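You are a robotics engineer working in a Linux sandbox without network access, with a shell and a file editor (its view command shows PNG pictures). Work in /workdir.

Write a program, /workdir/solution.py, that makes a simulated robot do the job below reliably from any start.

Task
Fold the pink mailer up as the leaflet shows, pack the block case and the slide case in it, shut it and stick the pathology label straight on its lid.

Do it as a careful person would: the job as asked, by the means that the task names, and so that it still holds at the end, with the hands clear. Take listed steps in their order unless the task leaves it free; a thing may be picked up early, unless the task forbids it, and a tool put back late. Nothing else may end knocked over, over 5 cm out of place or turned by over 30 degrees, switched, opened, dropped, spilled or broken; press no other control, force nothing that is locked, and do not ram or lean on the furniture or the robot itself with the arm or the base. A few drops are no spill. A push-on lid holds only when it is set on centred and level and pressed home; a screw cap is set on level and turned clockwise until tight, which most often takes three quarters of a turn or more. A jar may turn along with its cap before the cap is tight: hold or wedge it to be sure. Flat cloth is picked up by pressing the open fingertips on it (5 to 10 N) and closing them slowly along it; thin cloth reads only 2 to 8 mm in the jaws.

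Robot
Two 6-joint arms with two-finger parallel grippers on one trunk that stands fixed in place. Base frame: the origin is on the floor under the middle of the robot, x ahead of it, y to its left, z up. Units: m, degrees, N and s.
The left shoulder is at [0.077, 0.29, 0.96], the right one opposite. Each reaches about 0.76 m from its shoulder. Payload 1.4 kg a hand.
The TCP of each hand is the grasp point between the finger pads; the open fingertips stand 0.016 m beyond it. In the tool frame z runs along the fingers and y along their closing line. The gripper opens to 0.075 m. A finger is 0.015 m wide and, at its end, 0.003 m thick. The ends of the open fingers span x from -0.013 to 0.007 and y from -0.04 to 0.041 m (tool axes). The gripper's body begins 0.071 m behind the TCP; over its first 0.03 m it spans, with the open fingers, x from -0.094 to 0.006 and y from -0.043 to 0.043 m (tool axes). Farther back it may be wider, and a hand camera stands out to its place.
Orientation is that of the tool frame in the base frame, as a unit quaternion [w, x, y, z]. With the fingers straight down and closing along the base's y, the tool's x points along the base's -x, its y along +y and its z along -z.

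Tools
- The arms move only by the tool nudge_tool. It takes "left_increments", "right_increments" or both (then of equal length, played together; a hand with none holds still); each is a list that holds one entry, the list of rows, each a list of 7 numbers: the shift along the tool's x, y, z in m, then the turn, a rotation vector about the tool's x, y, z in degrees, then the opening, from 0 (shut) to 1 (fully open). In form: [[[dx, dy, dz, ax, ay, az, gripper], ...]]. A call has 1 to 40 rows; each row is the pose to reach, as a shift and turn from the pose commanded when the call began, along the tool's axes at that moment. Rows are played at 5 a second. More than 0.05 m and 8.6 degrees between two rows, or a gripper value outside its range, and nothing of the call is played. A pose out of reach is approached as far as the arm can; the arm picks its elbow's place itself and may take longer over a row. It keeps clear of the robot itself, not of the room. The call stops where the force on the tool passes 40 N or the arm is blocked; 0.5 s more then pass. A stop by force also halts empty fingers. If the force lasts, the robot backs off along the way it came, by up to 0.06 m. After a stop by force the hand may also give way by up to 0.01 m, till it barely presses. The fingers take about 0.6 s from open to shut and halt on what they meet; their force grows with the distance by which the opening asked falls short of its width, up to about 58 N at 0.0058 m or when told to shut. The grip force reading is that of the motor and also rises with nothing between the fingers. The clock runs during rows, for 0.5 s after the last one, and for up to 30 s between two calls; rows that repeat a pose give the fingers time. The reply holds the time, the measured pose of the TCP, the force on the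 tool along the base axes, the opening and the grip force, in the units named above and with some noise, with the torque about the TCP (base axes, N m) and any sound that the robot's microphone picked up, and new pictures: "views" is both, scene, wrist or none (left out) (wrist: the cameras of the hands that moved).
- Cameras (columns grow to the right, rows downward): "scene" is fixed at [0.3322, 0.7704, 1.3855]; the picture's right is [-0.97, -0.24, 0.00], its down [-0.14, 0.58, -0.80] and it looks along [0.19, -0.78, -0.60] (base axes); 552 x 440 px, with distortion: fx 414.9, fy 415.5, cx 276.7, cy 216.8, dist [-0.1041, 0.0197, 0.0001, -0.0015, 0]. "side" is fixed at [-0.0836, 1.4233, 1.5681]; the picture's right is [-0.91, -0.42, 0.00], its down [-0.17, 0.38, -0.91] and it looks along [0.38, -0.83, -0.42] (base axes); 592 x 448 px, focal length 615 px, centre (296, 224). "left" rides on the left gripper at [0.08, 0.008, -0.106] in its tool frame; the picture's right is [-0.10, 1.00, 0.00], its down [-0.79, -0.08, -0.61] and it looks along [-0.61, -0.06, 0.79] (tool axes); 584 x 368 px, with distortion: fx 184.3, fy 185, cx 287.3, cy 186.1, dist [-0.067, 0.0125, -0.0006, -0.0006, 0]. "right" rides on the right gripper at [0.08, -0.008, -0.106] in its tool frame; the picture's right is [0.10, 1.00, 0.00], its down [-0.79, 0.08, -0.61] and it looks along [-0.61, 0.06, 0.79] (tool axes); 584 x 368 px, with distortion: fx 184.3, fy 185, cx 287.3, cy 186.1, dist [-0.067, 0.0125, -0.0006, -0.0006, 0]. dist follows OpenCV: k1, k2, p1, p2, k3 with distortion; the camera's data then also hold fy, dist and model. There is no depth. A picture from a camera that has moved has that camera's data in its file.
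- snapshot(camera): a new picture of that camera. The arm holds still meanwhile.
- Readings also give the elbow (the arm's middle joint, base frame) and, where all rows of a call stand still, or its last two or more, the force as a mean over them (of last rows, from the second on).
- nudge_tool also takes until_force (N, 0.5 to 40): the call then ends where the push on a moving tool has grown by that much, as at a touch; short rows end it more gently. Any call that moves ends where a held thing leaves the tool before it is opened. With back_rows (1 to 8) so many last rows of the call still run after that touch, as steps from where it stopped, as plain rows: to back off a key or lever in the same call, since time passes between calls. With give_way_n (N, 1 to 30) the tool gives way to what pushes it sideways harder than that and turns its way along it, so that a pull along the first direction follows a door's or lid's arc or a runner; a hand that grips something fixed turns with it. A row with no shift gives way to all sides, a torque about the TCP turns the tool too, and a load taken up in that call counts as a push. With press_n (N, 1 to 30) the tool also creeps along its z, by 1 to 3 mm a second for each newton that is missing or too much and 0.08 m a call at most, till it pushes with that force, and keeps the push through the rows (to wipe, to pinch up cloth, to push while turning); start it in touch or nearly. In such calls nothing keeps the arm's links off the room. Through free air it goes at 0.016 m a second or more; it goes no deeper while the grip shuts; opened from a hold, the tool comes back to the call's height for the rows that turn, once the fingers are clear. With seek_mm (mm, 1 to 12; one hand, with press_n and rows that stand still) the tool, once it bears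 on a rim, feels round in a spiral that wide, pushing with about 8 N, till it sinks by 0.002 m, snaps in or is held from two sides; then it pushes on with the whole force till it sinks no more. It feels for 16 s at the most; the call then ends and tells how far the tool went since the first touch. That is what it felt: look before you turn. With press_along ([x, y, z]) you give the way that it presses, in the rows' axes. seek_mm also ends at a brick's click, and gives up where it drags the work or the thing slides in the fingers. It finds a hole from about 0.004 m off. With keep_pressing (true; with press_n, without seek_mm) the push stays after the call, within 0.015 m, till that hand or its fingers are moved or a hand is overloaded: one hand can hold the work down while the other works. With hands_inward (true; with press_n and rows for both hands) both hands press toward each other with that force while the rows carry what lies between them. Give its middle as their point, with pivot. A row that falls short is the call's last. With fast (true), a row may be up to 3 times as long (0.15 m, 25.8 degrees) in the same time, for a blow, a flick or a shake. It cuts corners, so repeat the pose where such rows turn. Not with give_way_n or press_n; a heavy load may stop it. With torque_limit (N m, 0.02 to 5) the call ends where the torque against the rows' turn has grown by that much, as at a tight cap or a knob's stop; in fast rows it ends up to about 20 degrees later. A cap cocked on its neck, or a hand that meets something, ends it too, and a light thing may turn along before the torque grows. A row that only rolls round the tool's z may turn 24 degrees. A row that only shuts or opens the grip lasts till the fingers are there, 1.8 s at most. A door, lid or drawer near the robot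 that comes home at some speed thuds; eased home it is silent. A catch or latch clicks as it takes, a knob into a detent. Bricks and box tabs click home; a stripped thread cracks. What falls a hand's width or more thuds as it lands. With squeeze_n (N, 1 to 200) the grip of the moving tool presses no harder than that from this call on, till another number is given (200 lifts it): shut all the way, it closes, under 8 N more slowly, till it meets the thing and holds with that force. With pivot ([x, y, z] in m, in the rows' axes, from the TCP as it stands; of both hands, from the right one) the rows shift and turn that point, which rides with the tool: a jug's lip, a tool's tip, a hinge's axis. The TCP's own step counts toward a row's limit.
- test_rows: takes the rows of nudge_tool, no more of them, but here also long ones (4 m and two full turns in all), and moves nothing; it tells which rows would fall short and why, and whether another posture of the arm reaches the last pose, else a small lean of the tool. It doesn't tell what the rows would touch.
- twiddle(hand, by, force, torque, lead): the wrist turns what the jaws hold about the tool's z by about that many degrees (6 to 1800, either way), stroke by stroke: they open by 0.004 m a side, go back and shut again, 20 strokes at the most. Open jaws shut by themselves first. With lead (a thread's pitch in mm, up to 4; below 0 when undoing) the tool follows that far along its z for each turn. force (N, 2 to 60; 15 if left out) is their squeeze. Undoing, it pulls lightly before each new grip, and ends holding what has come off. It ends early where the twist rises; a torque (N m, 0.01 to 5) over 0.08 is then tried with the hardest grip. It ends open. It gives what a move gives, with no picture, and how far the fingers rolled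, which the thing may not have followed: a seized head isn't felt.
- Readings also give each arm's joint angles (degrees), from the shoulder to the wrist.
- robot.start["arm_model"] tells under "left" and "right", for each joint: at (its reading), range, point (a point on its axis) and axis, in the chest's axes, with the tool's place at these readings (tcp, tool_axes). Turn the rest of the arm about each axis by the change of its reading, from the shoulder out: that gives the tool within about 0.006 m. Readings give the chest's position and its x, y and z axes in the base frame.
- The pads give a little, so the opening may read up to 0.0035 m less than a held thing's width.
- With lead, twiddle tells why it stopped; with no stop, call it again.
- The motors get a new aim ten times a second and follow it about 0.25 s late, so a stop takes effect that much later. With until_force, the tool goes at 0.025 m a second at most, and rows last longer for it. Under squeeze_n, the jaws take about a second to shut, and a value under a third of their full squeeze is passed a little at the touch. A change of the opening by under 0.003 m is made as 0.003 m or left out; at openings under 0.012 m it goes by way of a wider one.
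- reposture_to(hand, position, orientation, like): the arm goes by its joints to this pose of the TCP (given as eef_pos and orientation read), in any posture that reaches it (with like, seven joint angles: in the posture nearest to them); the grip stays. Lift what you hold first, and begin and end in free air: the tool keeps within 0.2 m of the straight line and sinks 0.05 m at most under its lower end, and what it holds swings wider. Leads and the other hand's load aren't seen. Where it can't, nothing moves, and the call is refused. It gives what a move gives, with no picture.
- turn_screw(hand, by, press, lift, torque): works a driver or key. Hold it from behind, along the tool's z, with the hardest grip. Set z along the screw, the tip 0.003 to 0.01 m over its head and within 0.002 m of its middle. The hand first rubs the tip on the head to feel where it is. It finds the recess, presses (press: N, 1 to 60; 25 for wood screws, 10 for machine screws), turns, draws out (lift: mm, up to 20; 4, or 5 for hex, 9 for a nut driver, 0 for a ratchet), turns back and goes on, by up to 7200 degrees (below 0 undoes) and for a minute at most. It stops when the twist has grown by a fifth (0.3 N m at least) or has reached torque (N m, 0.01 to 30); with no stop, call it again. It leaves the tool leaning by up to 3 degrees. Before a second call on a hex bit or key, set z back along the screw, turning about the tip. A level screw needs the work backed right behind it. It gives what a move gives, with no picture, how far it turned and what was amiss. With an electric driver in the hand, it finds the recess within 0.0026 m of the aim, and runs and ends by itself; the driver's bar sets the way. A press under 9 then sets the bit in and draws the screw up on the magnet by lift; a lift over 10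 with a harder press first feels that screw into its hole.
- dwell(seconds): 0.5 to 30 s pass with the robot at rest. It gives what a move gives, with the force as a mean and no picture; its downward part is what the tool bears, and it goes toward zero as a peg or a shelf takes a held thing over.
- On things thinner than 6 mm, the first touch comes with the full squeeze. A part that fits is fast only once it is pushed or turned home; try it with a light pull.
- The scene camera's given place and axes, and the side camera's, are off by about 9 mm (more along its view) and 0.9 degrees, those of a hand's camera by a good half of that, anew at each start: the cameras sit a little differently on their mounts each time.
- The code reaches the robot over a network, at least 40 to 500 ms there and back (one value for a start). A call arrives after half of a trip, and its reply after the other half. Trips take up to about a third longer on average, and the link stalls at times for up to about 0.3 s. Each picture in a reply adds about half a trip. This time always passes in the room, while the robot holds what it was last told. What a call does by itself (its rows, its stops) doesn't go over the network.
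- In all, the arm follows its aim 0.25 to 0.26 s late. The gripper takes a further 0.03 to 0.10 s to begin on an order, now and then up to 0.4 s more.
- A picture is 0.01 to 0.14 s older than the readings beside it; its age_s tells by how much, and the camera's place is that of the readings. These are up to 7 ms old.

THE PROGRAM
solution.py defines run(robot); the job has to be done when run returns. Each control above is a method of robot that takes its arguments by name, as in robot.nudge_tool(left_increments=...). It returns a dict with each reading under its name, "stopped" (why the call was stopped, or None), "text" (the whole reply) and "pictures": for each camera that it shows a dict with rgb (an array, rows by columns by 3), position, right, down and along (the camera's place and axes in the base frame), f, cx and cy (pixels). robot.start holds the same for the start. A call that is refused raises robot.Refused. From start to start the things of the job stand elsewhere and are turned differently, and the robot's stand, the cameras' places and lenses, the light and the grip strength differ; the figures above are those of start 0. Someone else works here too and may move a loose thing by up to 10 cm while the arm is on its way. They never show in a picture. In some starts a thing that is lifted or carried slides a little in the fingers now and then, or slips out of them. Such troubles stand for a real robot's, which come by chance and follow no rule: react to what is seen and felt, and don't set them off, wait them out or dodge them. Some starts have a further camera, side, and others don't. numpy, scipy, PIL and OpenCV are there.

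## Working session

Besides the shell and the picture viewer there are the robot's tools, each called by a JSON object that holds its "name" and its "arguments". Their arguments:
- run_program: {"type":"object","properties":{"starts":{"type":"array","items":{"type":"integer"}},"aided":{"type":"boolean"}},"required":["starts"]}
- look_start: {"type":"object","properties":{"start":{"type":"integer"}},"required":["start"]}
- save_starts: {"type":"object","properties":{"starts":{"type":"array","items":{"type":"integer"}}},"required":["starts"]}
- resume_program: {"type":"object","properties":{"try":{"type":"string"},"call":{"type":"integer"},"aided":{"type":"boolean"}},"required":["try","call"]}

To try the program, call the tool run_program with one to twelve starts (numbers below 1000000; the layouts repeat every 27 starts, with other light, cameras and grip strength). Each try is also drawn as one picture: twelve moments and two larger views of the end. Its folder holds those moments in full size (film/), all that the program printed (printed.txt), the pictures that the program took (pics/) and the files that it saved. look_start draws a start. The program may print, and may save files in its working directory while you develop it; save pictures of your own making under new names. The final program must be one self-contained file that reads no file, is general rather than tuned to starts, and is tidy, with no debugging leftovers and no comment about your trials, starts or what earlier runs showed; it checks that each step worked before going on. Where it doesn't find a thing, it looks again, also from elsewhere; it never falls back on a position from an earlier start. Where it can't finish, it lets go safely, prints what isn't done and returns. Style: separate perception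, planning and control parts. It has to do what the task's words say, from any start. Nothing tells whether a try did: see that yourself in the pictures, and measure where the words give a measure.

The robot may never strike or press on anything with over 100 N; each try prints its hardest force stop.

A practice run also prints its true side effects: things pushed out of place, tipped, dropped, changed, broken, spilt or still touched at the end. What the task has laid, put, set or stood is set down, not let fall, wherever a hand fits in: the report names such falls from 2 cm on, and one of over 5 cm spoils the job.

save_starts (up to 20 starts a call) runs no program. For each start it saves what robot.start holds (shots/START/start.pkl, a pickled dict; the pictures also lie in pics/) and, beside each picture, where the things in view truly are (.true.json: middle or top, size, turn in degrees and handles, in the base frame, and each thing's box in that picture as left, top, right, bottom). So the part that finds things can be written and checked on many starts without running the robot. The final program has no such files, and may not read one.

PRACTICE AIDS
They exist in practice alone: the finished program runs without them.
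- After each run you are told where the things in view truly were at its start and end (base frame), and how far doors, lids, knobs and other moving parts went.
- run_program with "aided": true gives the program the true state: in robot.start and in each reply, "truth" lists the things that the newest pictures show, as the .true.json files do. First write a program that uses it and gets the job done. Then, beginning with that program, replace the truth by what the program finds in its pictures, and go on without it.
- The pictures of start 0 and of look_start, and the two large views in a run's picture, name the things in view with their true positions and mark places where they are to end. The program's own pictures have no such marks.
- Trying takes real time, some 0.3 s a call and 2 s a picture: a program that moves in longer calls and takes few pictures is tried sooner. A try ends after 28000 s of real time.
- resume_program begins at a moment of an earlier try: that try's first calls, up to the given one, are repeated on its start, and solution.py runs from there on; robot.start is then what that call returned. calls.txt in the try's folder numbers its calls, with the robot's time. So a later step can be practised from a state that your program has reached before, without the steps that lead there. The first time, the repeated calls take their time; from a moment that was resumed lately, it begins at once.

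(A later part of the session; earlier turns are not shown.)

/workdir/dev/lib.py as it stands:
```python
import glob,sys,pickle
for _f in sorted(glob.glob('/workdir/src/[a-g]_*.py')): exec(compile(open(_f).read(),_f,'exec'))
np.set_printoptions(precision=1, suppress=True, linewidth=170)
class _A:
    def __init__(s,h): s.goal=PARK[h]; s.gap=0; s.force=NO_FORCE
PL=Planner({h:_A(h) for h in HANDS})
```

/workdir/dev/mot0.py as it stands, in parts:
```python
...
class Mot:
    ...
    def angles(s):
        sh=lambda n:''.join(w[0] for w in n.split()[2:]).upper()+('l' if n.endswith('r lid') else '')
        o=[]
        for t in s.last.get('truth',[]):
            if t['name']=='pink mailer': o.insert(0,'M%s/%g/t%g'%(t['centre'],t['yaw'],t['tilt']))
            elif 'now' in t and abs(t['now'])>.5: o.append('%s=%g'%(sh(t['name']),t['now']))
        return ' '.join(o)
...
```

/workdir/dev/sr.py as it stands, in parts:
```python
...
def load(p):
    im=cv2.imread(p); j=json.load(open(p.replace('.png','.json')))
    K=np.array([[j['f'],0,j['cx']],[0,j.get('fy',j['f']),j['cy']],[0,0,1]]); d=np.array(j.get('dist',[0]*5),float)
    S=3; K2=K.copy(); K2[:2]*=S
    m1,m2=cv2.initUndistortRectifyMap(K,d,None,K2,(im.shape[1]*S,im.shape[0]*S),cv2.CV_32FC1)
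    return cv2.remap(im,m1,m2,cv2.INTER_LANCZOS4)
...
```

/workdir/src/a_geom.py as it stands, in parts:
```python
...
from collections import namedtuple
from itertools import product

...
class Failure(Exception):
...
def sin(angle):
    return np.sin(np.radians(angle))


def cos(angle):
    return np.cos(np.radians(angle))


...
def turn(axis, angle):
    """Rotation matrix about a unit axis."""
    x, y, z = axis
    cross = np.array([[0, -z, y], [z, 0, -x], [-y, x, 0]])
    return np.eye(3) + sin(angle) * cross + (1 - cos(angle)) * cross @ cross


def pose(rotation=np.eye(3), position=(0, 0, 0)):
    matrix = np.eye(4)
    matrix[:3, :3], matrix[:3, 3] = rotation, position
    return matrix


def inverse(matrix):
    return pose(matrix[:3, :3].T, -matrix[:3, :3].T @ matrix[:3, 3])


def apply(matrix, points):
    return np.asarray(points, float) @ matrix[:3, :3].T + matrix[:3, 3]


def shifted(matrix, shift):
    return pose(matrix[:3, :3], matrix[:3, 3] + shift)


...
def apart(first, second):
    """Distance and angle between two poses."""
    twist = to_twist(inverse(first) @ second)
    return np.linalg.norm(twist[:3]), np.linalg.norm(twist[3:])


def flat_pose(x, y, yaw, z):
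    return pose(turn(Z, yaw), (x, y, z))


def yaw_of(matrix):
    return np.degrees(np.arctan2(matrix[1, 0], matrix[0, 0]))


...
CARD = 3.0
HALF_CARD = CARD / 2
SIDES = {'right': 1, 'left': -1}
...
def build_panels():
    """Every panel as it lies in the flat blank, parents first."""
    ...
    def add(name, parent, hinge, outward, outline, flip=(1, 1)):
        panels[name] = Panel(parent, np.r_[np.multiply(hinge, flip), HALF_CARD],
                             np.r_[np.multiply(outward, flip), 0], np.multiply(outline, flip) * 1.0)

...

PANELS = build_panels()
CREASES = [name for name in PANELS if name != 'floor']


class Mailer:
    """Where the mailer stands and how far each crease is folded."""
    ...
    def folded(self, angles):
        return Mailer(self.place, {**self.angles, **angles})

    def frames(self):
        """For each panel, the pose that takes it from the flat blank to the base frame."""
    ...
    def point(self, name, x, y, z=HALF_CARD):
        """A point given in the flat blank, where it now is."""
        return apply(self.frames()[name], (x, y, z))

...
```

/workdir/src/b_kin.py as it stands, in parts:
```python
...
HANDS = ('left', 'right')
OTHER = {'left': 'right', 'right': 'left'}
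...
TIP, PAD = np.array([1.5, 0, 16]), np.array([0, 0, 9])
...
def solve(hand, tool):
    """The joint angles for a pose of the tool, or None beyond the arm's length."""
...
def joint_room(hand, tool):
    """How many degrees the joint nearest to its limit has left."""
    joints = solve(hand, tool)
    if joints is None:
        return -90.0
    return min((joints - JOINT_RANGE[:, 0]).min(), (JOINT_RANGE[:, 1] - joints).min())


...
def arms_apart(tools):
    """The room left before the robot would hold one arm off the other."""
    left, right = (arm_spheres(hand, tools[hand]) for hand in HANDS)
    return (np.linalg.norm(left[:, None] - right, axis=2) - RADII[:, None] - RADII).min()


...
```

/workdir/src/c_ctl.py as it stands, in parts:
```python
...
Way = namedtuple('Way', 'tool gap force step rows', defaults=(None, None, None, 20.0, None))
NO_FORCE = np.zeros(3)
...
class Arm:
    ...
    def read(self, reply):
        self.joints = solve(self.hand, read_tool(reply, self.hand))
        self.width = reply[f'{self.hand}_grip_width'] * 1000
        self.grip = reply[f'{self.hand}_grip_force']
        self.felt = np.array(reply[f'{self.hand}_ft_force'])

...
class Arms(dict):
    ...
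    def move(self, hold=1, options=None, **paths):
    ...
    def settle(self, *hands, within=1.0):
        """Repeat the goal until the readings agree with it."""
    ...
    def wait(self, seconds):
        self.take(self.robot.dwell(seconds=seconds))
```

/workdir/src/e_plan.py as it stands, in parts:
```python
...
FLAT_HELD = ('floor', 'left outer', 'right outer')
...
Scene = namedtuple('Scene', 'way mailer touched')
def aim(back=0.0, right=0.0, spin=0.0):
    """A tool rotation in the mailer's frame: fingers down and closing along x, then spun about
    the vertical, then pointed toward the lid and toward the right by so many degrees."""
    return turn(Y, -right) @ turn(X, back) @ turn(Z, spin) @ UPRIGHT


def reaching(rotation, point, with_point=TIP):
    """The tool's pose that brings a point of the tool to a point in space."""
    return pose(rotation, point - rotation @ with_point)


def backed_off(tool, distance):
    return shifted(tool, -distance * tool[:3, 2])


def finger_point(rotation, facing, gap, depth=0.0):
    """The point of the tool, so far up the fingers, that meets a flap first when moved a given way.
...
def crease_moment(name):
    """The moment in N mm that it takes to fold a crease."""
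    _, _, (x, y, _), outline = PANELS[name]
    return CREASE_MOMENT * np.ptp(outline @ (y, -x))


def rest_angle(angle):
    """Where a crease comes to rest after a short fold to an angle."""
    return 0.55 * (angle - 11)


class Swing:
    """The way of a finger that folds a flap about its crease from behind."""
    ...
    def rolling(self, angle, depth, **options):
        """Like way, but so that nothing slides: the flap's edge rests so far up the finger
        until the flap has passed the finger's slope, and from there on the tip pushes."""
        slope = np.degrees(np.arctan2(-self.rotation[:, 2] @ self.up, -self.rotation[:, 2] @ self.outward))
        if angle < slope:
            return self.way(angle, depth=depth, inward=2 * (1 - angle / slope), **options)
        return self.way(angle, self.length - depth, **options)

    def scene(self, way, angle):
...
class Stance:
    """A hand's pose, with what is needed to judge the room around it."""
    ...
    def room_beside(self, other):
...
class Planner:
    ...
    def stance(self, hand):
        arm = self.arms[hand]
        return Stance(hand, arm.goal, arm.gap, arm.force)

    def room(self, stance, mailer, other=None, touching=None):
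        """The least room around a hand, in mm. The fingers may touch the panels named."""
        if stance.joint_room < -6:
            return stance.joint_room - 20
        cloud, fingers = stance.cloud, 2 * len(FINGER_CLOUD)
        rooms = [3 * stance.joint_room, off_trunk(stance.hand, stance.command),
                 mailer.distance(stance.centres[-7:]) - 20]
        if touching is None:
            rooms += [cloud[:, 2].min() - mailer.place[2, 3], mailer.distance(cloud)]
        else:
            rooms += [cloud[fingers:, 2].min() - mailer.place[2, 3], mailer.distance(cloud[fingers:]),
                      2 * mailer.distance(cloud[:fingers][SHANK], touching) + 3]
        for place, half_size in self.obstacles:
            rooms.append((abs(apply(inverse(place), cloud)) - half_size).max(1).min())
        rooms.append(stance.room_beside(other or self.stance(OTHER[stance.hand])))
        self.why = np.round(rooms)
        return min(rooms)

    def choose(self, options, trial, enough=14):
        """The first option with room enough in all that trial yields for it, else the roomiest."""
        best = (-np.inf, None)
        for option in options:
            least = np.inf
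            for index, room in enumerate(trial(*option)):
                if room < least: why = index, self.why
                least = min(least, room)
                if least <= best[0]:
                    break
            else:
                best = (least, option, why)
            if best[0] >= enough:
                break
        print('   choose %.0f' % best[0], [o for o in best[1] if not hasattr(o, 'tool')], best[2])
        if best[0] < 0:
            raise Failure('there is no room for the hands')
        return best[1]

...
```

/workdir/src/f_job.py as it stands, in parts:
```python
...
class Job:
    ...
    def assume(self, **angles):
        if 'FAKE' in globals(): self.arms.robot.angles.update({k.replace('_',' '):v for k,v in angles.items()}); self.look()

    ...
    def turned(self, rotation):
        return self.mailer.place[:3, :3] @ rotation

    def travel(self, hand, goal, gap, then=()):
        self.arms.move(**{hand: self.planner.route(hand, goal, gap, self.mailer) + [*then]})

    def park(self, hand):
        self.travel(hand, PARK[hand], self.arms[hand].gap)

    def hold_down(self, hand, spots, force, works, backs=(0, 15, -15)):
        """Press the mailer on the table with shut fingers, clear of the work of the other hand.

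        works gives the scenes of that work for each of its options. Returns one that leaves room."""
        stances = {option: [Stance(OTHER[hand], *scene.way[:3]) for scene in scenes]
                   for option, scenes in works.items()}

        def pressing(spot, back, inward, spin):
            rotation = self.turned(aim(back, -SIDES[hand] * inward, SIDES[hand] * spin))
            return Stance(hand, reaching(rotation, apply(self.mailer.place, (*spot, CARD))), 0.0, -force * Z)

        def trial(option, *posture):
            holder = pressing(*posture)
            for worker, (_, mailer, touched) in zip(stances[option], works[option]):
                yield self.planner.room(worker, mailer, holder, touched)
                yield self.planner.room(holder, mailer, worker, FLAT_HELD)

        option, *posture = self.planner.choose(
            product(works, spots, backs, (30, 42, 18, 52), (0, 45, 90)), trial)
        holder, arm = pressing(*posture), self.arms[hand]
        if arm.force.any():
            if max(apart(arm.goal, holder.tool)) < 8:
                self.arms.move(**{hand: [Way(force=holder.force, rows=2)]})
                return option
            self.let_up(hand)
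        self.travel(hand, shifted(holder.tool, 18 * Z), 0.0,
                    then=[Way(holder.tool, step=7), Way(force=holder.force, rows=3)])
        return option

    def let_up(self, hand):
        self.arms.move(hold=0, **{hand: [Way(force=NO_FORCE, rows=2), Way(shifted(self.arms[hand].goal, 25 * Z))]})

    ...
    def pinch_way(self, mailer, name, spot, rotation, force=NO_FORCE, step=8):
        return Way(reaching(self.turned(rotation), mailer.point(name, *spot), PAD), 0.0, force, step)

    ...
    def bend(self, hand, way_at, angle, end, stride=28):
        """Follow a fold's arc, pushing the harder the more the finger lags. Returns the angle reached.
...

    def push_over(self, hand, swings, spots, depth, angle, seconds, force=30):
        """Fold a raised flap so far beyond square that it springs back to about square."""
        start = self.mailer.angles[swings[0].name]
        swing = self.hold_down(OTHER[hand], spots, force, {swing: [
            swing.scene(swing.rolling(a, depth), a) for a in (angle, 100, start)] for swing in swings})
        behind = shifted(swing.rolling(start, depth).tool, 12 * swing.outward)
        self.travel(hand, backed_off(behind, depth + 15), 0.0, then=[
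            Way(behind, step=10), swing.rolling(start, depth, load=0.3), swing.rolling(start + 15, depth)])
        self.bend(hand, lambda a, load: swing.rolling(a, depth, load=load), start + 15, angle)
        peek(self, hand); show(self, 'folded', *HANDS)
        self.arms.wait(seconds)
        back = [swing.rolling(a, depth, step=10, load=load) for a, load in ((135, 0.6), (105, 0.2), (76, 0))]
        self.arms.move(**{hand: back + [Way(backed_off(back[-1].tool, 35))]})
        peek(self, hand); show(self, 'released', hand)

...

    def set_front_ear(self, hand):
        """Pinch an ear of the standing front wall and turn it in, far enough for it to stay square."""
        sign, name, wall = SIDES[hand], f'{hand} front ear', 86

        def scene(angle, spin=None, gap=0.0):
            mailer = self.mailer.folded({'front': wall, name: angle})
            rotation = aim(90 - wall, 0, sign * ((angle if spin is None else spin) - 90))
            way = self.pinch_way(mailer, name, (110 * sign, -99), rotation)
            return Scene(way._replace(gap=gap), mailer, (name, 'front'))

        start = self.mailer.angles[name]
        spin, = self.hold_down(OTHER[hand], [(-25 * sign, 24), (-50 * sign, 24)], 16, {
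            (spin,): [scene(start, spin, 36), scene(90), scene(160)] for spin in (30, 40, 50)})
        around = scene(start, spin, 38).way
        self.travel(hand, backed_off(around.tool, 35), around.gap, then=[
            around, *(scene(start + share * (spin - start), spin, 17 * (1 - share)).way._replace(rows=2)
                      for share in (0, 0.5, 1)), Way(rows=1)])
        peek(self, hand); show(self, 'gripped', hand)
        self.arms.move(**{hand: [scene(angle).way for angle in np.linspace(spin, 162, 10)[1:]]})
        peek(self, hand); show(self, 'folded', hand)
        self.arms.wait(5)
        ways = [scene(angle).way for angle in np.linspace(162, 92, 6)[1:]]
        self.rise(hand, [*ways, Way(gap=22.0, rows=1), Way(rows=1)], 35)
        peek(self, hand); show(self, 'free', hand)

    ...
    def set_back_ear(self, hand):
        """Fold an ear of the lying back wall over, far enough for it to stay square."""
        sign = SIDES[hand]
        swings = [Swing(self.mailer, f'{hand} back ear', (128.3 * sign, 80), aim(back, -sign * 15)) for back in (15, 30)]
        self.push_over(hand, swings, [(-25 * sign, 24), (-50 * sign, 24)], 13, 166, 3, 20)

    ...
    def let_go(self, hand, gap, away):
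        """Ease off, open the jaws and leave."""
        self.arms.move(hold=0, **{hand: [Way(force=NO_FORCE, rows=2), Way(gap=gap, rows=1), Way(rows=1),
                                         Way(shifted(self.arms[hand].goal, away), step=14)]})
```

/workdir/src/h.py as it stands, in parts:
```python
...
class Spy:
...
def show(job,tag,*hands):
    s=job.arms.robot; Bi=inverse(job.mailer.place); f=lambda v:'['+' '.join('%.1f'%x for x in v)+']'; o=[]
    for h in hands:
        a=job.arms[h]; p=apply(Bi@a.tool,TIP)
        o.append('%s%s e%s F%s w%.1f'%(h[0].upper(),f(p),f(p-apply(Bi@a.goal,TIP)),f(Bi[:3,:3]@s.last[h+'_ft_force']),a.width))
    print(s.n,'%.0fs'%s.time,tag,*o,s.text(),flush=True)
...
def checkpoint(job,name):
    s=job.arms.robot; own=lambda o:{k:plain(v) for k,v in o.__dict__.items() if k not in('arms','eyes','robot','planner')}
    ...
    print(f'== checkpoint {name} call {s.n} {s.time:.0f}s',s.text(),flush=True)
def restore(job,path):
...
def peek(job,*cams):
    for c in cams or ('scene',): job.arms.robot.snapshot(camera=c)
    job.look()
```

```bash
cd /workdir && python3 - <<'E'
import json,glob
S=set()
for n in range(27):
    d=json.load(open(f'shots/{n}/pics/000_scene.true.json'))
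    S.add(tuple((t['name'],tuple(t['size'])) for t in d['things'] if 'mailer ' not in t['name']))
for s in S: print(s)
E
python3 - <<'E'
import re
p='/workdir/src/f_job.py'; s=open(p).read()
old=s[s.index("    def hold_down("):s.index("    def let_up(")]
new='''    def fit_beside(self, hand, holders, touching, works):
        """An option of the other hand's work, and a stance for this hand, that leave each other room.

        works gives the scenes of that work for each of its options."""
        stances = {option: [Stance(OTHER[hand], *scene.way[:3]) for scene in scenes]
                   for option, scenes in works.items()}

        def trial(option, holder):
            for worker, (_, mailer, touched) in zip(stances[option], works[option]):
                yield self.planner.room(worker, mailer, holder, touched)
                yield self.planner.room(holder, mailer, worker, touching)

        return self.planner.choose(product(works, holders), trial)

    def hold_down(self, hand, spots, force, works, backs=(0, 15, -15), touching=FLAT_HELD):
        """Press the mailer on the table with shut fingers. Returns an option of works that leaves room."""
        sign, arm = SIDES[hand], self.arms[hand]
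        holders = [Stance(hand, reaching(self.turned(aim(back, -sign * inward, sign * spin)),
                                         apply(self.mailer.place, (*spot, CARD)[:3])), 0.0, -force * Z)
                   for spot, back, inward, spin in product(spots, backs, (30, 42, 18, 52), (0, 45, 90))]
        option, holder = self.fit_beside(hand, holders, touching, works)
        if arm.force.any():
            if max(apart(arm.goal, holder.tool)) < 8:
                self.arms.move(**{hand: [Way(force=holder.force, rows=2)]})
                return option
            self.let_up(hand)
        self.travel(hand, shifted(holder.tool, 18 * Z), 0.0,
                    then=[Way(holder.tool, step=7), Way(force=holder.force, rows=3)])
        return option

    def hold_wall(self, hand, works):
        """Hold the box by its front wall. Returns an option of works that leaves room."""
        sign, arm = SIDES[hand], self.arms[hand]
        holders = [self.planner.stance(hand)] if arm.force.any() else [
            Stance(hand, self.pinch_way(self.mailer, 'front', (x * sign, -104), aim(0, -sign * inward, spin * sign)).tool,
                   0.0, -8 * Z) for x, inward, spin in product((42, 52), (30, 42, 18), (90, -90))]
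        option, holder = self.fit_beside(hand, holders, ('front',), works)
        if not arm.force.any():
            self.travel(hand, shifted(holder.tool, 40 * Z), 26.0, then=[Way(holder.tool, step=10)])
            self.arms.settle(hand)
            self.arms.move(**{hand: [Way(gap=0.0, rows=1), Way(rows=1), Way(force=holder.force, rows=2)]})
            show(self, 'holding', hand)
        return option

'''
s=s.replace(old,new)
old=s[s.index("    def push_over("):s.index("    def set_front_ear(")]
new='''    def push_over(self, hand, swings, hold, depth, angle, seconds):
        """Fold a raised flap so far beyond square that it springs back to about square."""
        start = self.mailer.angles[swings[0].name]
        swing = hold(works={swing: [swing.scene(swing.rolling(a, depth), a) for a in (angle, 100, start)]
                            for swing in swings})
        behind = shifted(swing.rolling(start, depth).tool, 12 * swing.outward)
        self.travel(hand, backed_off(behind, depth + 15), 0.0, then=[
            Way(behind, step=10), swing.rolling(start, depth, load=0.3), swing.rolling(start + 15, depth)])
        self.bend(hand, lambda a, load: swing.rolling(a, depth, load=load), start + 15, angle)
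        peek(self, hand); show(self, 'folded', *HANDS)
        self.arms.wait(seconds)
        back = [swing.rolling(a, depth, step=10, load=load) for a, load in ((135, 0.6), (105, 0.2), (76, 0))]
        self.arms.move(**{hand: back + [Way(backed_off(back[-1].tool, 35))]})
        peek(self, hand); show(self, 'released', hand)

    def set_front(self, hand='left'):
        sign = SIDES[hand]
        swings = [Swing(self.mailer, 'front', (60 * sign, -114.5), aim(back, -10 * sign, 90 * sign)) for back in (15, 5)]
        self.push_over(hand, swings, partial(self.hold_down, OTHER[hand], [(-25 * sign, 24)], 30), 15, 150, 6)

'''
s=s.replace(old,new)
s=s.replace("self.push_over(hand, swings, [(-25 * sign, 24), (-50 * sign, 24)], 13, 166, 3, 20)","self.push_over(hand, swings, partial(self.hold_down, OTHER[hand], [(-25 * sign, 24), (-50 * sign, 24)], 20), 13, 166, 3)")
s=s.rstrip('\n')+'''

    def pack(self, name, hand='right'):
        """Take a case by its long sides and set it down on the box's floor."""
        arm, (length, width, height), spot = self.arms[hand], CASES[name], PLACES[name]
        case, gap = self.see(name), CASES[name][1] + 16
        home = self.mailer.place @ pose(turn(Z, 90), (*spot, CARD))

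        def grip(tilt, lean):
            return reaching(turn(Z, 90) @ aim(lean, tilt), (0, 0, 13.5), PAD)

        def trial(*option):
            for place, opening in ((case, gap), (home @ pose(turn(Z, 180)), width + 12)):
                for rise in (0, 50):
                    yield self.planner.room(Stance(hand, shifted(place @ grip(*option), rise * Z), opening), self.mailer, None, ())

        held = grip(*self.planner.choose(product((0, 5, 10), (30, 24)), trial, enough=8))
        self.travel(hand, shifted(case @ held, 45 * Z), gap, then=[Way(case @ held, step=10)])
        self.arms.settle(hand)
        self.arms.move(options={'squeeze_n': 25}, **{hand: [Way(gap=0.0, rows=1), Way(rows=2)]})
        show(self, 'gripped', hand); print(arm.grip)
        held = inverse(case) @ arm.tool
        target = home @ pose(turn(Z, 180)) @ held
        self.arms.move(hold=0, **{hand: [Way(shifted(arm.tool, 50 * Z), step=14)]})
        self.travel(hand, shifted(target, self.turned((0, -12, 85))), 0.0,
                    then=[Way(shifted(target, 55 * Z)), Way(shifted(target, 10 * Z), step=14)])
        peek(self, hand); show(self, 'above', hand); print(self.see(name)[:3, 3], apply(inverse(self.mailer.place), self.see(name)[:3, 3]))
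        self.arms.move(**{hand: [Way(target, step=5), Way(force=-2 * Z, rows=2)]})
        self.arms.move(hold=0, options={'squeeze_n': 200}, **{hand: [
            Way(gap=width + 12, force=NO_FORCE, rows=1), Way(rows=1), Way(shifted(target, self.turned((0, -12, 85))), step=14)]})
        peek(self, hand); show(self, 'packed', hand); print(apply(inverse(self.mailer.place), self.see(name)[:3, 3]), yaw_of(inverse(self.mailer.place) @ self.see(name)))

    def see(self, name):
        t = self.arms.robot.truth[name]
        return flat_pose(t['centre'][0] * 1e3, t['centre'][1] * 1e3, t['yaw'], t['centre'][2] * 1e3 - t['size'][2] * 500)

    def start_tuck(self, hand='right'):
        """Pinch the tuck flap from the side and fold it, though not so far that it loses its spring."""
        sign, start = SIDES[hand], self.mailer.angles['tuck']

        def scene(angle, slant, gap=0.0):
            mailer = self.mailer.folded({'tuck': angle, 'lid': self.mailer.angles['lid'] + 6 * (angle > start + 10)})
            frame = mailer.frames()['tuck']
            along = -sign * cos(slant) * X - sin(slant) * Y
            edge = sign * sin(slant) * X - cos(slant) * Y
            tool = reaching(np.column_stack([edge, np.cross(along, edge), along]), (54 * sign, 240, HALF_CARD), PAD)
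            return Scene(Way(frame @ tool, gap, NO_FORCE, 8), mailer, ('tuck',))

        slant, = self.hold_wall(OTHER[hand], {(slant,): [scene(118, slant), scene(start, slant, 30), scene(60, slant)]
                                              for slant in (35, 25, 45, 55)})
        around = scene(start, slant, 30).way
        self.travel(hand, backed_off(around.tool, 45), around.gap, then=[around])
        self.arms.settle(hand)
        self.arms.move(**{hand: [Way(gap=0.0, rows=1), Way(rows=1)]})
        peek(self, hand); show(self, 'gripped', hand)
        self.arms.move(**{hand: [scene(angle, slant).way for angle in np.linspace(start, 118, 10)[1:]]})
        peek(self, hand); show(self, 'folded', hand)
        ways = [scene(angle, slant).way for angle in np.linspace(118, 62, 5)[1:]]
        self.arms.move(hold=0, **{hand: [*ways, Way(gap=24.0, rows=1), Way(rows=1), Way(backed_off(ways[-1].tool, 45))]})
        peek(self, hand); show(self, 'free', hand)

    def set_wing(self, hand):
        sign = SIDES[hand]
        swings = [Swing(self.mailer, f'{hand} wing', (126.5 * sign, 168), turn(Z, sign * heading) @ aim(pitch, 0, spin * sign))
                  for heading, pitch, spin in product((50, 40), (60, 50, 70), (0, 180, 90, -90))]
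        self.push_over(hand, swings, partial(self.hold_wall, OTHER[hand]), 16, 165, 4)
'''
open(p,'w').write(s)
p='/workdir/src/a_geom.py'; s=open(p).read()
s=s.replace("from itertools import product","from functools import partial\nfrom itertools import product")
s=s.replace("PANELS = build_panels()\n","PANELS = build_panels()\nCASES = {'block case': (72, 46, 20), 'slide case': (84, 32, 18)}\nPLACES = {'block case': (27, 6), 'slide case': (-30, 4)}\n")
open(p,'w').write(s)
p='/workdir/src/e_plan.py'; s=open(p).read()
s=s.replace("""        return self.way(angle, self.length - depth, **options)
""","""        hinge = np.cross(self.outward, self.up)
        slant = self.rotation[:, 2] @ hinge
        way = self.way(angle, self.length - depth * np.sqrt(1 - slant ** 2), **options)
        return way._replace(tool=shifted(way.tool, depth * slant * hinge))
""")
open(p,'w').write(s)
E
cat > dev/m1.py <<'E'
def run(robot):
    job=Job(Spy(robot)); restore(job,'046_start20/ck_free'); A=job.arms
    L=job.see('pathology label')
    job.planner.obstacles=[(L@pose(position=(0,40,-37)),np.array([50,55,37])),(L,np.array([30,42.5,1]))]
    job.pack('block case'); job.pack('slide case'); checkpoint(job,'packed')
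    job.start_tuck(); job.assume(tuck=60); checkpoint(job,'tuck')
    job.set_wing('right'); job.assume(right_wing=95); checkpoint(job,'rwing')
    job.let_go('left',24,50*Z); job.park('left')
    job.set_wing('left'); job.assume(left_wing=95); checkpoint(job,'lwing')
E
./mk dev/m1.py && timeout 200 python3 dev/fake.py 20 | cut -c1-170
```

```text
(('pink mailer', (0.166, 0.103, 0.003)), ('block case', (0.072, 0.046, 0.02)), ('slide case', (0.084, 0.032, 0.018)), ('pathology label', (0.06, 0.085, 0.0)))
(('pink mailer', (0.166, 0.103, 0.003)), ('block case', (0.072, 0.046, 0.02)), ('slide case', (0.084, 0.032, 0.018)), ('pathology label', (0.06, 0.085, 0.0)), ('dispatch board', (0.16, 0.32, 0.008)))
   choose -1 [0, 24] (2, array([170.,  81.,  13.,  71.,  -1.,   1., 173., 193.,  50.]))Traceback (most recent call last):
  File "/workdir/dev/fake.py", line 36, in <module>
    G['FAKE']=f; G['run'](f)
                 ~~~~~~~~^^^
  File "solution.py", line 1167, in run
    job.pack('block case'); job.pack('slide case'); checkpoint(job,'packed')
    ~~~~~~~~^^^^^^^^^^^^^^
  File "solution.py", line 1051, in pack
    held = grip(*self.planner.choose(product((0, 5, 10), (30, 24)), trial, enough=8))
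                 ~~~~~~~~~~~~~~~~~~~^^^^^^^^^^^^^^^^^^^^^^^^^^^^^^^^^^^^^^^^^^^^^^^^
  File "solution.py", line 656, in choose
    raise Failure('there is no room for the hands')
sol.Failure: there is no room for the hands
```

```bash
cd /workdir && python3 - <<'E'
p='/workdir/src/f_job.py'; s=open(p).read()
s=s.replace("pose(turn(Z, 90), (*spot, CARD))","pose(turn(Z, -90), (*spot, CARD))").replace("home @ pose(turn(Z, 180))","home")
s=s.replace("aim(lean, tilt), (0, 0, 13.5), PAD)","aim(lean, tilt), (9, 0, 13.5), PAD)").replace("product((0, 5, 10), (30, 24)), trial","product((0, 5, 10), (34, 30, 38)), trial")
open(p,'w').write(s)
E
./mk dev/m1.py && timeout 200 python3 dev/fake.py 20 | cut -c1-170
```

```text
   choose 7 [5, 30] (2, array([174.,  64.,  20.,  55.,   7.,   9., 188., 204.,  50.]))
176 8s gripped R[302.1 166.6 14.7] e[0.0 -0.0 0.0] F[0.4 0.4 0.0] w2.0 M(408 65 1|-92 t0) F=89 B=89 RFE=90 RBE=89? RO=90 RT=84 RI=95 LFE=90 LBE=90 LO=90 LT=79 LI=100
15.0
179 18s above R[27.6 -0.8 19.7] e[0.0 0.0 0.0] F[0.4 0.4 0.0] w2.0 M(408 65 1|-92 t0) F=89 B=89 RFE=90 RBE=89? RO=90 RT=84 RI=95 LFE=90 LBE=90 LO=90 LT=79 LI=100
[ 563. -236.  748.] [295.4 165.4   8. ]
182 22s packed R[27.6 -12.8 94.7] e[-0.0 0.0 0.0] F[0.4 0.4 0.0] w58.0 M(408 65 1|-92 t0) F=89 B=89 RFE=90 RBE=89? RO=90 RT=84 RI=95 LFE=90 LBE=90 LO=90 LT=79 LI=100
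[295.4 165.4   8. ] 5.000000000000004
   choose 5 [0, 30] (2, array([147.,  63.,  20.,  57.,   6.,   5., 239., 259.,  50.]))
184 31s gripped R[308.7 94.2 14.7] e[0.0 -0.0 -0.0] F[0.4 0.4 0.0] w2.0 M(408 65 1|-92 t0) F=89 B=89 RFE=90 RBE=89? RO=90 RT=84 RI=95 LFE=90 LBE=90 LO=90 LT=79 LI=100
15.0
187 41s above R[-30.0 -2.8 19.7] e[0.0 0.0 0.0] F[0.4 0.4 0.0] w2.0 M(408 65 1|-92 t0) F=89 B=89 RFE=90 RBE=89? RO=90 RT=84 RI=95 LFE=90 LBE=90 LO=90 LT=79 LI=100
[ 491. -240.  748.] [301.9  93.6   8. ]
190 45s packed R[-30.0 -14.8 94.7] e[-0.0 -0.0 0.0] F[0.4 0.4 0.0] w44.0 M(408 65 1|-92 t0) F=89 B=89 RFE=90 RBE=89? RO=90 RT=84 RI=95 LFE=90 LBE=90 LO=90 LT=79 LI=100
[301.9  93.6   8. ] 5.000000000000004
== checkpoint packed call 190 45s M(408 65 1|-92 t0) F=89 B=89 RFE=90 RBE=89? RO=90 RT=84 RI=95 LFE=90 LBE=90 LO=90 LT=79 LI=100
   choose -56 [(25,)] (0, array([157., 124.,  20.,  94.,  -0.,  35., 254., 274.,  41.]))Traceback (most recent call last):
  File "/workdir/dev/fake.py", line 36, in <module>
    G['FAKE']=f; G['run'](f)
                 ~~~~~~~~^^^
  File "solution.py", line 1168, in run
    job.start_tuck(); job.assume(tuck=60); checkpoint(job,'tuck')
    ~~~~~~~~~~~~~~^^
  File "solution.py", line 1083, in start_tuck
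    slant, = self.hold_wall(OTHER[hand], {(slant,): [scene(118, slant), scene(start, slant, 30), scene(60, slant)]
             ~~~~~~~~~~~~~~^^^^^^^^^^^^^^^^^^^^^^^^^^^^^^^^^^^^^^^^^^^^^^^^^^^^^^^^^^^^^^^^^^^^^^^^^^^^^^^^^^^^^^^
                                          for slant in (35, 25, 45, 55)})
                                          ^^^^^^^^^^^^^^^^^^^^^^^^^^^^^^^
  File "solution.py", line 763, in hold_wall
    option, holder = self.fit_beside(hand, holders, ('front',), works)
                     ~~~~~~~~~~~~~~~^^^^^^^^^^^^^^^^^^^^^^^^^^^^^^^^^^
  File "solution.py", line 739, in fit_beside
    return self.planner.choose(product(works, holders), trial)
           ~~~~~~~~~~~~~~~~~~~^^^^^^^^^^^^^^^^^^^^^^^^^^^^^^^^
  File "solution.py", line 656, in choose
    raise Failure('there is no room for the hands')
sol.Failure: there is no room for the hands
```

```bash
cd /workdir && cat > /tmp/t1.py <<'E'
exec(open('/workdir/dev/lib.py').read())
A=dict.fromkeys(CREASES,0.)
for s in SIDES: A.update({f'{s} outer':90,f'{s} top':85,f'{s} inner':95,f'{s} front ear':90,f'{s} back ear':90})
A.update(front=89,back=89)
M=Mailer(flat_pose(408,65,-92,740),A)
for hand in HANDS:
  sign=SIDES[hand]
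  for flip in (1,-1):
    for slant in (10,25,40,55):
        o=[]
        for angle in (0,60,118):
            frame=M.folded({'tuck':angle}).frames()['tuck']
            along=-sign*cos(slant)*X-sin(slant)*Y; edge=flip*(sign*sin(slant)*X-cos(slant)*Y)
            tool=frame@reaching(np.column_stack([edge,np.cross(along,edge),along]),(54*sign,240,HALF_CARD),PAD)
            j=solve(hand,tool); o.append('%4.0f %s'%(joint_room(hand,tool),None if j is None else np.round(j).astype(int)))
        print(hand,flip,slant,*o)
E
python3 /tmp/t1.py
```

```text
left 1 10    8 [  3  36  90  52  10 -87]    9 [  3  23 138 -42  11 -88]  -41 [   3   63  131 -129   11  -92]
left 1 25   23 [  6  32  87  54  25 -81]   28 [  8  14 146 -43  30 -84]  -49 [   8   68  136 -137   30  -95]
left 1 40   29 [ 11  31  81  59  41 -77]   25 [ 15   6 150 -41  52 -81]  -55 [  16   73  139 -143   53  -98]
left 1 55   23 [ 16  33  73  65  56 -73]   25 [ 25   2 150 -36  75 -78]  -58 [  26   76  138 -146   77 -101]
left -1 10    8 [ 0 48 90 51 10 81]    7 [  0  41 117 -31   9  84]  -27 [   0   59  114 -115    9   95]
left -1 25   23 [ 1 41 91 51 25 87]   22 [  1  31 129 -38  24  88]  -35 [   1   60  124 -123   24   92]
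left -1 40   27 [ 3 36 88 55 40 91]   27 [  3  22 139 -40  41  91]  -44 [   3   64  131 -132   41   89]
left -1 55   23 [ 6 34 83 61 55 95]   24 [  8  12 146 -39  61  94]  -52 [   8   69  136 -140   61   87]
right 1 10   22 [ 20  30 110 -25  24 -22]   21 [ 25  30 136 -67  36 -66]  -18 [  26   58  131 -106   37 -111]
right 1 25   32 [ 23  29  96  13  34 -42]   33 [ 32  21 139 -55  57 -70]  -31 [  33   64  132 -119   58 -108]
right 1 40   45 [ 27  33  80  38  47 -49]   37 [ 40  17 138 -45  78 -69]  -37 [  41   69  129 -125   80 -108]
right 1 55   30 [ 31  41  61  58  61 -51]   43 [ 47  16 132 -33  99 -67]  -39 [  48   72  122 -127  101 -111]
right -1 10  -37 [ 18  43 115 -40  22 155]    6 [ 19  46 119 -64  30 112]   -2 [ 19  53 117 -90  30  71]
right -1 25  -14 [ 18  35 106   3  32 132]   12 [ 21  35 129 -56  46 106]  -19 [  21   57  125 -107   47   76]
right -1 40   -5 [ 20  33  95  28  45 123]   13 [ 26  26 135 -50  65 105]  -31 [  26   62  129 -119   66   76]
right -1 55   -2 [ 23  34  83  47  58 120]   11 [ 33  19 138 -41  86 107]  -40 [  34   67  129 -128   88   75]
```

```bash
cd /workdir && python3 - <<'E'
p='/workdir/src/f_job.py'; s=open(p).read()
old=s[s.index("        slant, = self.hold_wall("):s.index("    def set_wing(")]
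new='''        slant, end = self.hold_wall(OTHER[hand], {
            (slant, end): [scene(end, slant), scene(start, slant, 30)]
            for end, slant in product((88, 80, 72), (12, 22, 35))})
        around = scene(start, slant, 30).way
        self.travel(hand, backed_off(around.tool, 45), around.gap, then=[around])
        self.arms.settle(hand)
        self.arms.move(**{hand: [Way(gap=0.0, rows=1), Way(rows=1)]})
        peek(self, hand); show(self, 'gripped', hand)
        self.arms.move(**{hand: [scene(angle, slant).way for angle in np.linspace(start, end, 8)[1:]]})
        peek(self, hand); show(self, 'folded', hand)
        self.arms.wait(3)
        ways = [scene(angle, slant).way for angle in np.linspace(end, rest_angle(end) + 4, 4)[1:]]
        self.arms.move(hold=0, **{hand: [*ways, Way(gap=24.0, rows=1), Way(rows=1), Way(backed_off(ways[-1].tool, 45))]})
        peek(self, hand); show(self, 'free', hand)

'''
s=s.replace(old,new)
s+='''
    def tuck_in(self, hand):
        """Push on the tuck flap so that it folds and the lid comes down, until its end is behind the front wall."""
        sign, reach = SIDES[hand], 35.0
        lid, tuck = self.mailer.angles['lid'], self.mailer.angles['tuck']
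        path = [(lid, tuck), (lid + 6, (tuck + 85) / 2), (lid + 12, 88), (max(lid + 14, 28), 102), (44, 114), (54, 118), (61, 118), (67, 116)]

        def scene(lid_angle, tuck_angle, rotation):
            mailer = self.mailer.folded({'lid': lid_angle, 'tuck': tuck_angle})
            frame = mailer.frames()['tuck']
            push = crease_moment('tuck') / reach * np.interp(tuck_angle, (tuck - 5, 88), (0, 1))
            drag = (crease_moment('lid') * np.interp(lid_angle - lid, (0, 11), (0, 1))
                    - push * (reach + 99.5 * cos(tuck_angle))) / (99.5 * sin(tuck_angle))
            force = frame[:3, :3] @ (0, drag, push)
            rotation = self.turned(rotation)
            tool = reaching(rotation, apply(frame, (-12 * sign, 214 + reach, 0)), finger_point(rotation, frame[:3, 2], 0))
            return Scene(Way(tool, 0.0, force, 7), mailer, ('tuck', 'front'))

        rotations = [turn(Z, sign * heading) @ aim(pitch, 0, spin * sign)
                     for heading, pitch, spin in product((15, 30), (48, 40), (90, 0, -90))]
        chosen = rotations[self.hold_down(
            OTHER[hand], [(-80 * sign, -25, 66), (-80 * sign, -5, 66)], 24,
            {index: [scene(*path[step], rotation) for step in (-1, 0)] for index, rotation in enumerate(rotations)},
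            (15, 0), [f'{OTHER[hand]} {part}' for part in ('outer', 'top', 'inner', 'front ear', 'back ear')])]
        first = scene(*path[0], chosen).way
        self.travel(hand, shifted(first.tool, 25 * self.mailer.frames()['tuck'][:3, 2] * -1), 0.0, then=[first])
        for part in (path[1:3], path[3:5], path[5:6], path[6:7], path[7:]):
            self.arms.move(**{hand: [scene(*point, chosen).way for point in part]})
            peek(self, hand); show(self, 'tuck %s' % (part[-1],), *HANDS)
'''
open(p,'w').write(s)
p='/workdir/src/e_plan.py'; s=open(p).read()
s=s.replace("""        if stance.joint_room < -6:
            return stance.joint_room - 20
        cloud""","""        if stance.joint_room < -6:
            self.why = 'reach'
            return stance.joint_room - 20
        cloud""")
open(p,'w').write(s)
E
cat > dev/m1.py <<'E'
def run(robot):
    job=Job(Spy(robot)); restore(job,'046_start20/ck_free'); A=job.arms
    L=job.see('pathology label')
    job.planner.obstacles=[(L@pose(position=(0,40,-37)),np.array([50,55,37])),(L,np.array([30,42.5,1]))]
    job.pack('block case'); job.pack('slide case'); checkpoint(job,'packed')
    job.start_tuck(); job.assume(tuck=48); checkpoint(job,'tuck')
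    job.set_wing('right'); job.assume(right_wing=95); checkpoint(job,'rwing')
    job.let_go('left',24,50*Z); job.park('left'); job.park('right')
    job.set_wing('left'); job.assume(left_wing=95); checkpoint(job,'lwing')
    job.let_go('right',24,50*Z); job.park('right')
    job.tuck_in('left'); checkpoint(job,'in')
E
./mk dev/m1.py && timeout 200 python3 dev/fake.py 20 | cut -c1-130 | tail -n +14
```

```text
[301.9  93.6   8. ] 5.000000000000004
== checkpoint packed call 190 45s M(408 65 1|-92 t0) F=89 B=89 RFE=90 RBE=89? RO=90 RT=84 RI=95 LFE=90 LBE=90 LO=90 LT=79 LI=100
   choose 3 [(12, 72)] (1, array([ 41., 116.,  20.,  90.,  18.,   3., 256., 275.,  50.]))Traceback (most recent call last):
  File "/workdir/dev/fake.py", line 36, in <module>
    G['FAKE']=f; G['run'](f)
                 ~~~~~~~~^^^
  File "solution.py", line 1200, in run
    job.start_tuck(); job.assume(tuck=48); checkpoint(job,'tuck')
    ~~~~~~~~~~~~~~^^
  File "solution.py", line 1084, in start_tuck
    slant, end = self.hold_wall(OTHER[hand], {
                 ~~~~~~~~~~~~~~^^^^^^^^^^^^^^^
        (slant, end): [scene(end, slant), scene(start, slant, 30)]
        ^^^^^^^^^^^^^^^^^^^^^^^^^^^^^^^^^^^^^^^^^^^^^^^^^^^^^^^^^^
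        for end, slant in product((88, 80, 72), (12, 22, 35))})
        ^^^^^^^^^^^^^^^^^^^^^^^^^^^^^^^^^^^^^^^^^^^^^^^^^^^^^^^
  File "solution.py", line 766, in hold_wall
    self.travel(hand, shifted(holder.tool, 40 * Z), 26.0, then=[Way(holder.tool, step=10)])
    ~~~~~~~~~~~^^^^^^^^^^^^^^^^^^^^^^^^^^^^^^^^^^^^^^^^^^^^^^^^^^^^^^^^^^^^^^^^^^^^^^^^^^^^
  File "solution.py", line 723, in travel
    self.arms.move(**{hand: self.planner.route(hand, goal, gap, self.mailer) + [*then]})
                            ~~~~~~~~~~~~~~~~~~^^^^^^^^^^^^^^^^^^^^^^^^^^^^^^
  File "solution.py", line 698, in route
    raise Failure(f'no free way for the {hand} hand')
sol.Failure: no free way for the left hand
```

```bash
cd /workdir && cat > /tmp/t2.py <<'E'
exec(open('/tmp/t1.py').read().split('for hand in HANDS')[0])
for x,inward,spin in product((30,42),(10,20,30,42),(90,-90)):
    sign=-1
    tool=reaching(M.place[:3,:3]@aim(0,-sign*inward,spin*sign),M.point('front',x*sign,-104),PAD)
    r=PL.room(Stance('left',tool,0.,-8*Z),M,None,('front',)); print(x,inward,spin,PL.why)
E
python3 /tmp/t2.py
```

```text
30 10 90 [155. 134.  20. 121.  40.  74. 304.]
30 10 -90 [ 19. 123.  20. 105.  40.  25. 340.]
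30 20 90 [173. 130.  20. 116.  40.  66. 339.]
30 20 -90 [ 31. 112.  20.  86.  39.  10. 362.]
30 30 90 [160. 123.  20.  94.  40.  55. 360.]
30 30 -90 [ 41. 102.  20.  66.  32.   3. 382.]
30 42 90 [143. 112.  20.  66.  34.  40. 379.]
30 42 -90 [ 52.  92.  20.  42.  24.   1. 407.]
42 10 90 [156. 134.  20. 121.  40.  50. 317.]
42 10 -90 [ 25. 124.  20. 105.  40.  13. 351.]
42 20 90 [173. 130.  20. 116.  40.  43. 352.]
42 20 -90 [ 37. 113.  20.  86.  40.   1. 373.]
42 30 90 [157. 124.  20.  94.  40.  35. 371.]
42 30 -90 [ 49. 103.  20.  66.  38.   1. 393.]
42 42 90 [142. 113.  20.  66.  36.  23. 390.]
42 42 -90 [ 61.  93.  20.  42.  32.   1. 418.]
```

```bash
cd /workdir && cat >> /tmp/t2.py <<'E'
print()
def work(angle,slant,sign=1):
    frame=M.folded({'tuck':angle,'lid':6}).frames()['tuck']
    along=-sign*cos(slant)*X-sin(slant)*Y; edge=(sign*sin(slant)*X-cos(slant)*Y)
    return Stance('right',frame@reaching(np.column_stack([edge,np.cross(along,edge),along]),(54*sign,240,HALF_CARD),PAD))
for x,inward in product((30,42,52),(10,20,30,42,52)):
    tool=reaching(M.place[:3,:3]@aim(0,inward,-90),M.point('front',-x,-104),PAD)
    o=[]
    for a,s in ((0,12),(72,12),(88,12),(88,22)):
        w=work(a,s); h=Stance('left',tool,0.,-8*Z)
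        o+=[arms_apart({'left':h.command,'right':w.command}),h.room_beside(w),w.joint_room]
    PL.room(h,M,None,('front',))
    print(x,inward,np.round(o),PL.why[5])
E
python3 /tmp/t2.py | tail -15
```

```text
30 20 90 [173. 130.  20. 116.  40.  66. 339.]
30 20 -90 [ 31. 112.  20.  86.  39.  10. 362.]
30 30 90 [160. 123.  20.  94.  40.  55. 360.]
30 30 -90 [ 41. 102.  20.  66.  32.   3. 382.]
30 42 90 [143. 112.  20.  66.  34.  40. 379.]
30 42 -90 [ 52.  92.  20.  42.  24.   1. 407.]
42 10 90 [156. 134.  20. 121.  40.  50. 317.]
42 10 -90 [ 25. 124.  20. 105.  40.  13. 351.]
42 20 90 [173. 130.  20. 116.  40.  43. 352.]
42 20 -90 [ 37. 113.  20.  86.  40.   1. 373.]
42 30 90 [157. 124.  20.  94.  40.  35. 371.]
42 30 -90 [ 49. 103.  20.  66.  38.   1. 393.]
42 42 90 [142. 113.  20.  66.  36.  23. 390.]
42 42 -90 [ 61.  93.  20.  42.  32.   1. 418.]
Traceback (most recent call last):
  File "/tmp/t2.py", line 16, in <module>
    o+=[arms_apart({'left':h.command,'right':w.command}),h.room_beside(w),w.joint_room]
                                             ^^^^^^^^^
AttributeError: 'Stance' object has no attribute 'command'
```

```bash
cd /workdir && sed -i 's/((0,12),(72,12),(88,12),(88,22))/((0,12),(72,12),(80,12),(88,4))/' /tmp/t2.py && python3 /tmp/t2.py | tail -15
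```

```text
30 10 [56. 20. 25. 59.  8.  5. 64.  8. -2. 62.  9. -4.] 74.0
30 20 [87. 45. 25. 80. 20.  5. 70. 19. -2. 72. 18. -4.] 66.0
30 30 [121.  50.  25.  89.  30.   5.  80.  29.  -2.  86.  29.  -4.] 55.0
30 42 [162.  50.  25. 104.  49.   5.  97.  49.  -2. 105.  49.  -4.] 40.0
30 52 [174.  50.  25. 119.  50.   5. 113.  50.  -2. 122.  50.  -4.] 26.0
42 10 [67. 31. 25. 72. 17.  5. 72. 17. -2. 71. 17. -4.] 50.0
42 20 [99. 50. 25. 88. 29.  5. 79. 27. -2. 82. 26. -4.] 43.0
42 30 [133.  50.  25.  98.  40.   5.  90.  39.  -2.  97.  39.  -4.] 35.0
42 42 [170.  50.  25. 114.  50.   5. 108.  50.  -2. 116.  50.  -4.] 23.0
42 52 [182.  50.  25. 129.  50.   5. 124.  50.  -2. 133.  50.  -4.] 11.0
52 10 [76. 40. 25. 83. 24.  5. 79. 24. -2. 80. 23. -4.] 31.0
52 20 [109.  50.  25.  95.  36.   5.  87.  34.  -2.  91.  33.  -4.] 25.0
52 30 [144.  50.  25. 106.  48.   5.  99.  48.  -2. 106.  48.  -4.] 18.0
52 42 [177.  50.  25. 122.  50.   5. 117.  50.  -2. 125.  50.  -4.] 8.0
52 52 [190.  50.  25. 138.  50.   5. 133.  50.  -2. 142.  50.  -4.] 2.0
```

```bash
cd /workdir && python3 - <<'E'
p='/workdir/src/e_plan.py'; s=open(p).read()
s=s.replace("""                if least <= best[0]:
                    break
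""","""                if least <= best[0]:
                    break
""").replace("""            if best[0] >= enough:
                break
        print""","""            if os.environ.get('WHY'): print('      ', [o for o in option if not hasattr(o, 'tool')], why)
            if best[0] >= enough:
                break
        print""")
open(p,'w').write(s)
E
./mk dev/m1.py && WHY=1 timeout 200 python3 dev/fake.py 20 2>&1| cut -c1-130 | grep "(12, 72)" | head -12
```

```text
       [(12, 72)] (1, array([157., 124.,  20.,  94.,  -1.,  35., 254., 274.,  39.]))
       [(12, 72)] (1, array([ 49., 103.,  20.,  66.,  18.,   1., 273., 293.,  50.]))
       [(12, 72)] (1, array([142., 113.,  20.,  66.,   0.,  22., 277., 297.,  50.]))
       [(12, 72)] (1, array([ 61.,  93.,  20.,  42.,  19.,   0., 295., 315.,  50.]))
       [(12, 72)] (1, array([170., 131.,  20., 117.,  -1.,  45., 236., 253.,  26.]))
       [(12, 72)] (1, array([ 35., 115.,  20.,  90.,  14.,   2., 256., 266.,  46.]))
       [(12, 72)] (1, array([155., 124.,  20.,  94.,  -1.,  18., 264., 284.,  48.]))
       [(12, 72)] (1, array([ 55., 104.,  20.,  66.,  18.,   0., 283., 303.,  50.]))
       [(12, 72)] (1, array([141., 114.,  20.,  66.,   1.,   9., 287., 307.,  50.]))
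       [(12, 72)] (1, array([ 68.,  94.,  20.,  42.,  21.,   1., 305., 325.,  50.]))
       [(12, 72)] (1, array([170., 132.,  20., 117.,  -1.,  26., 243., 263.,  34.]))
       [(12, 72)] (1, array([ 41., 116.,  20.,  90.,  18.,   3., 256., 275.,  50.]))
```

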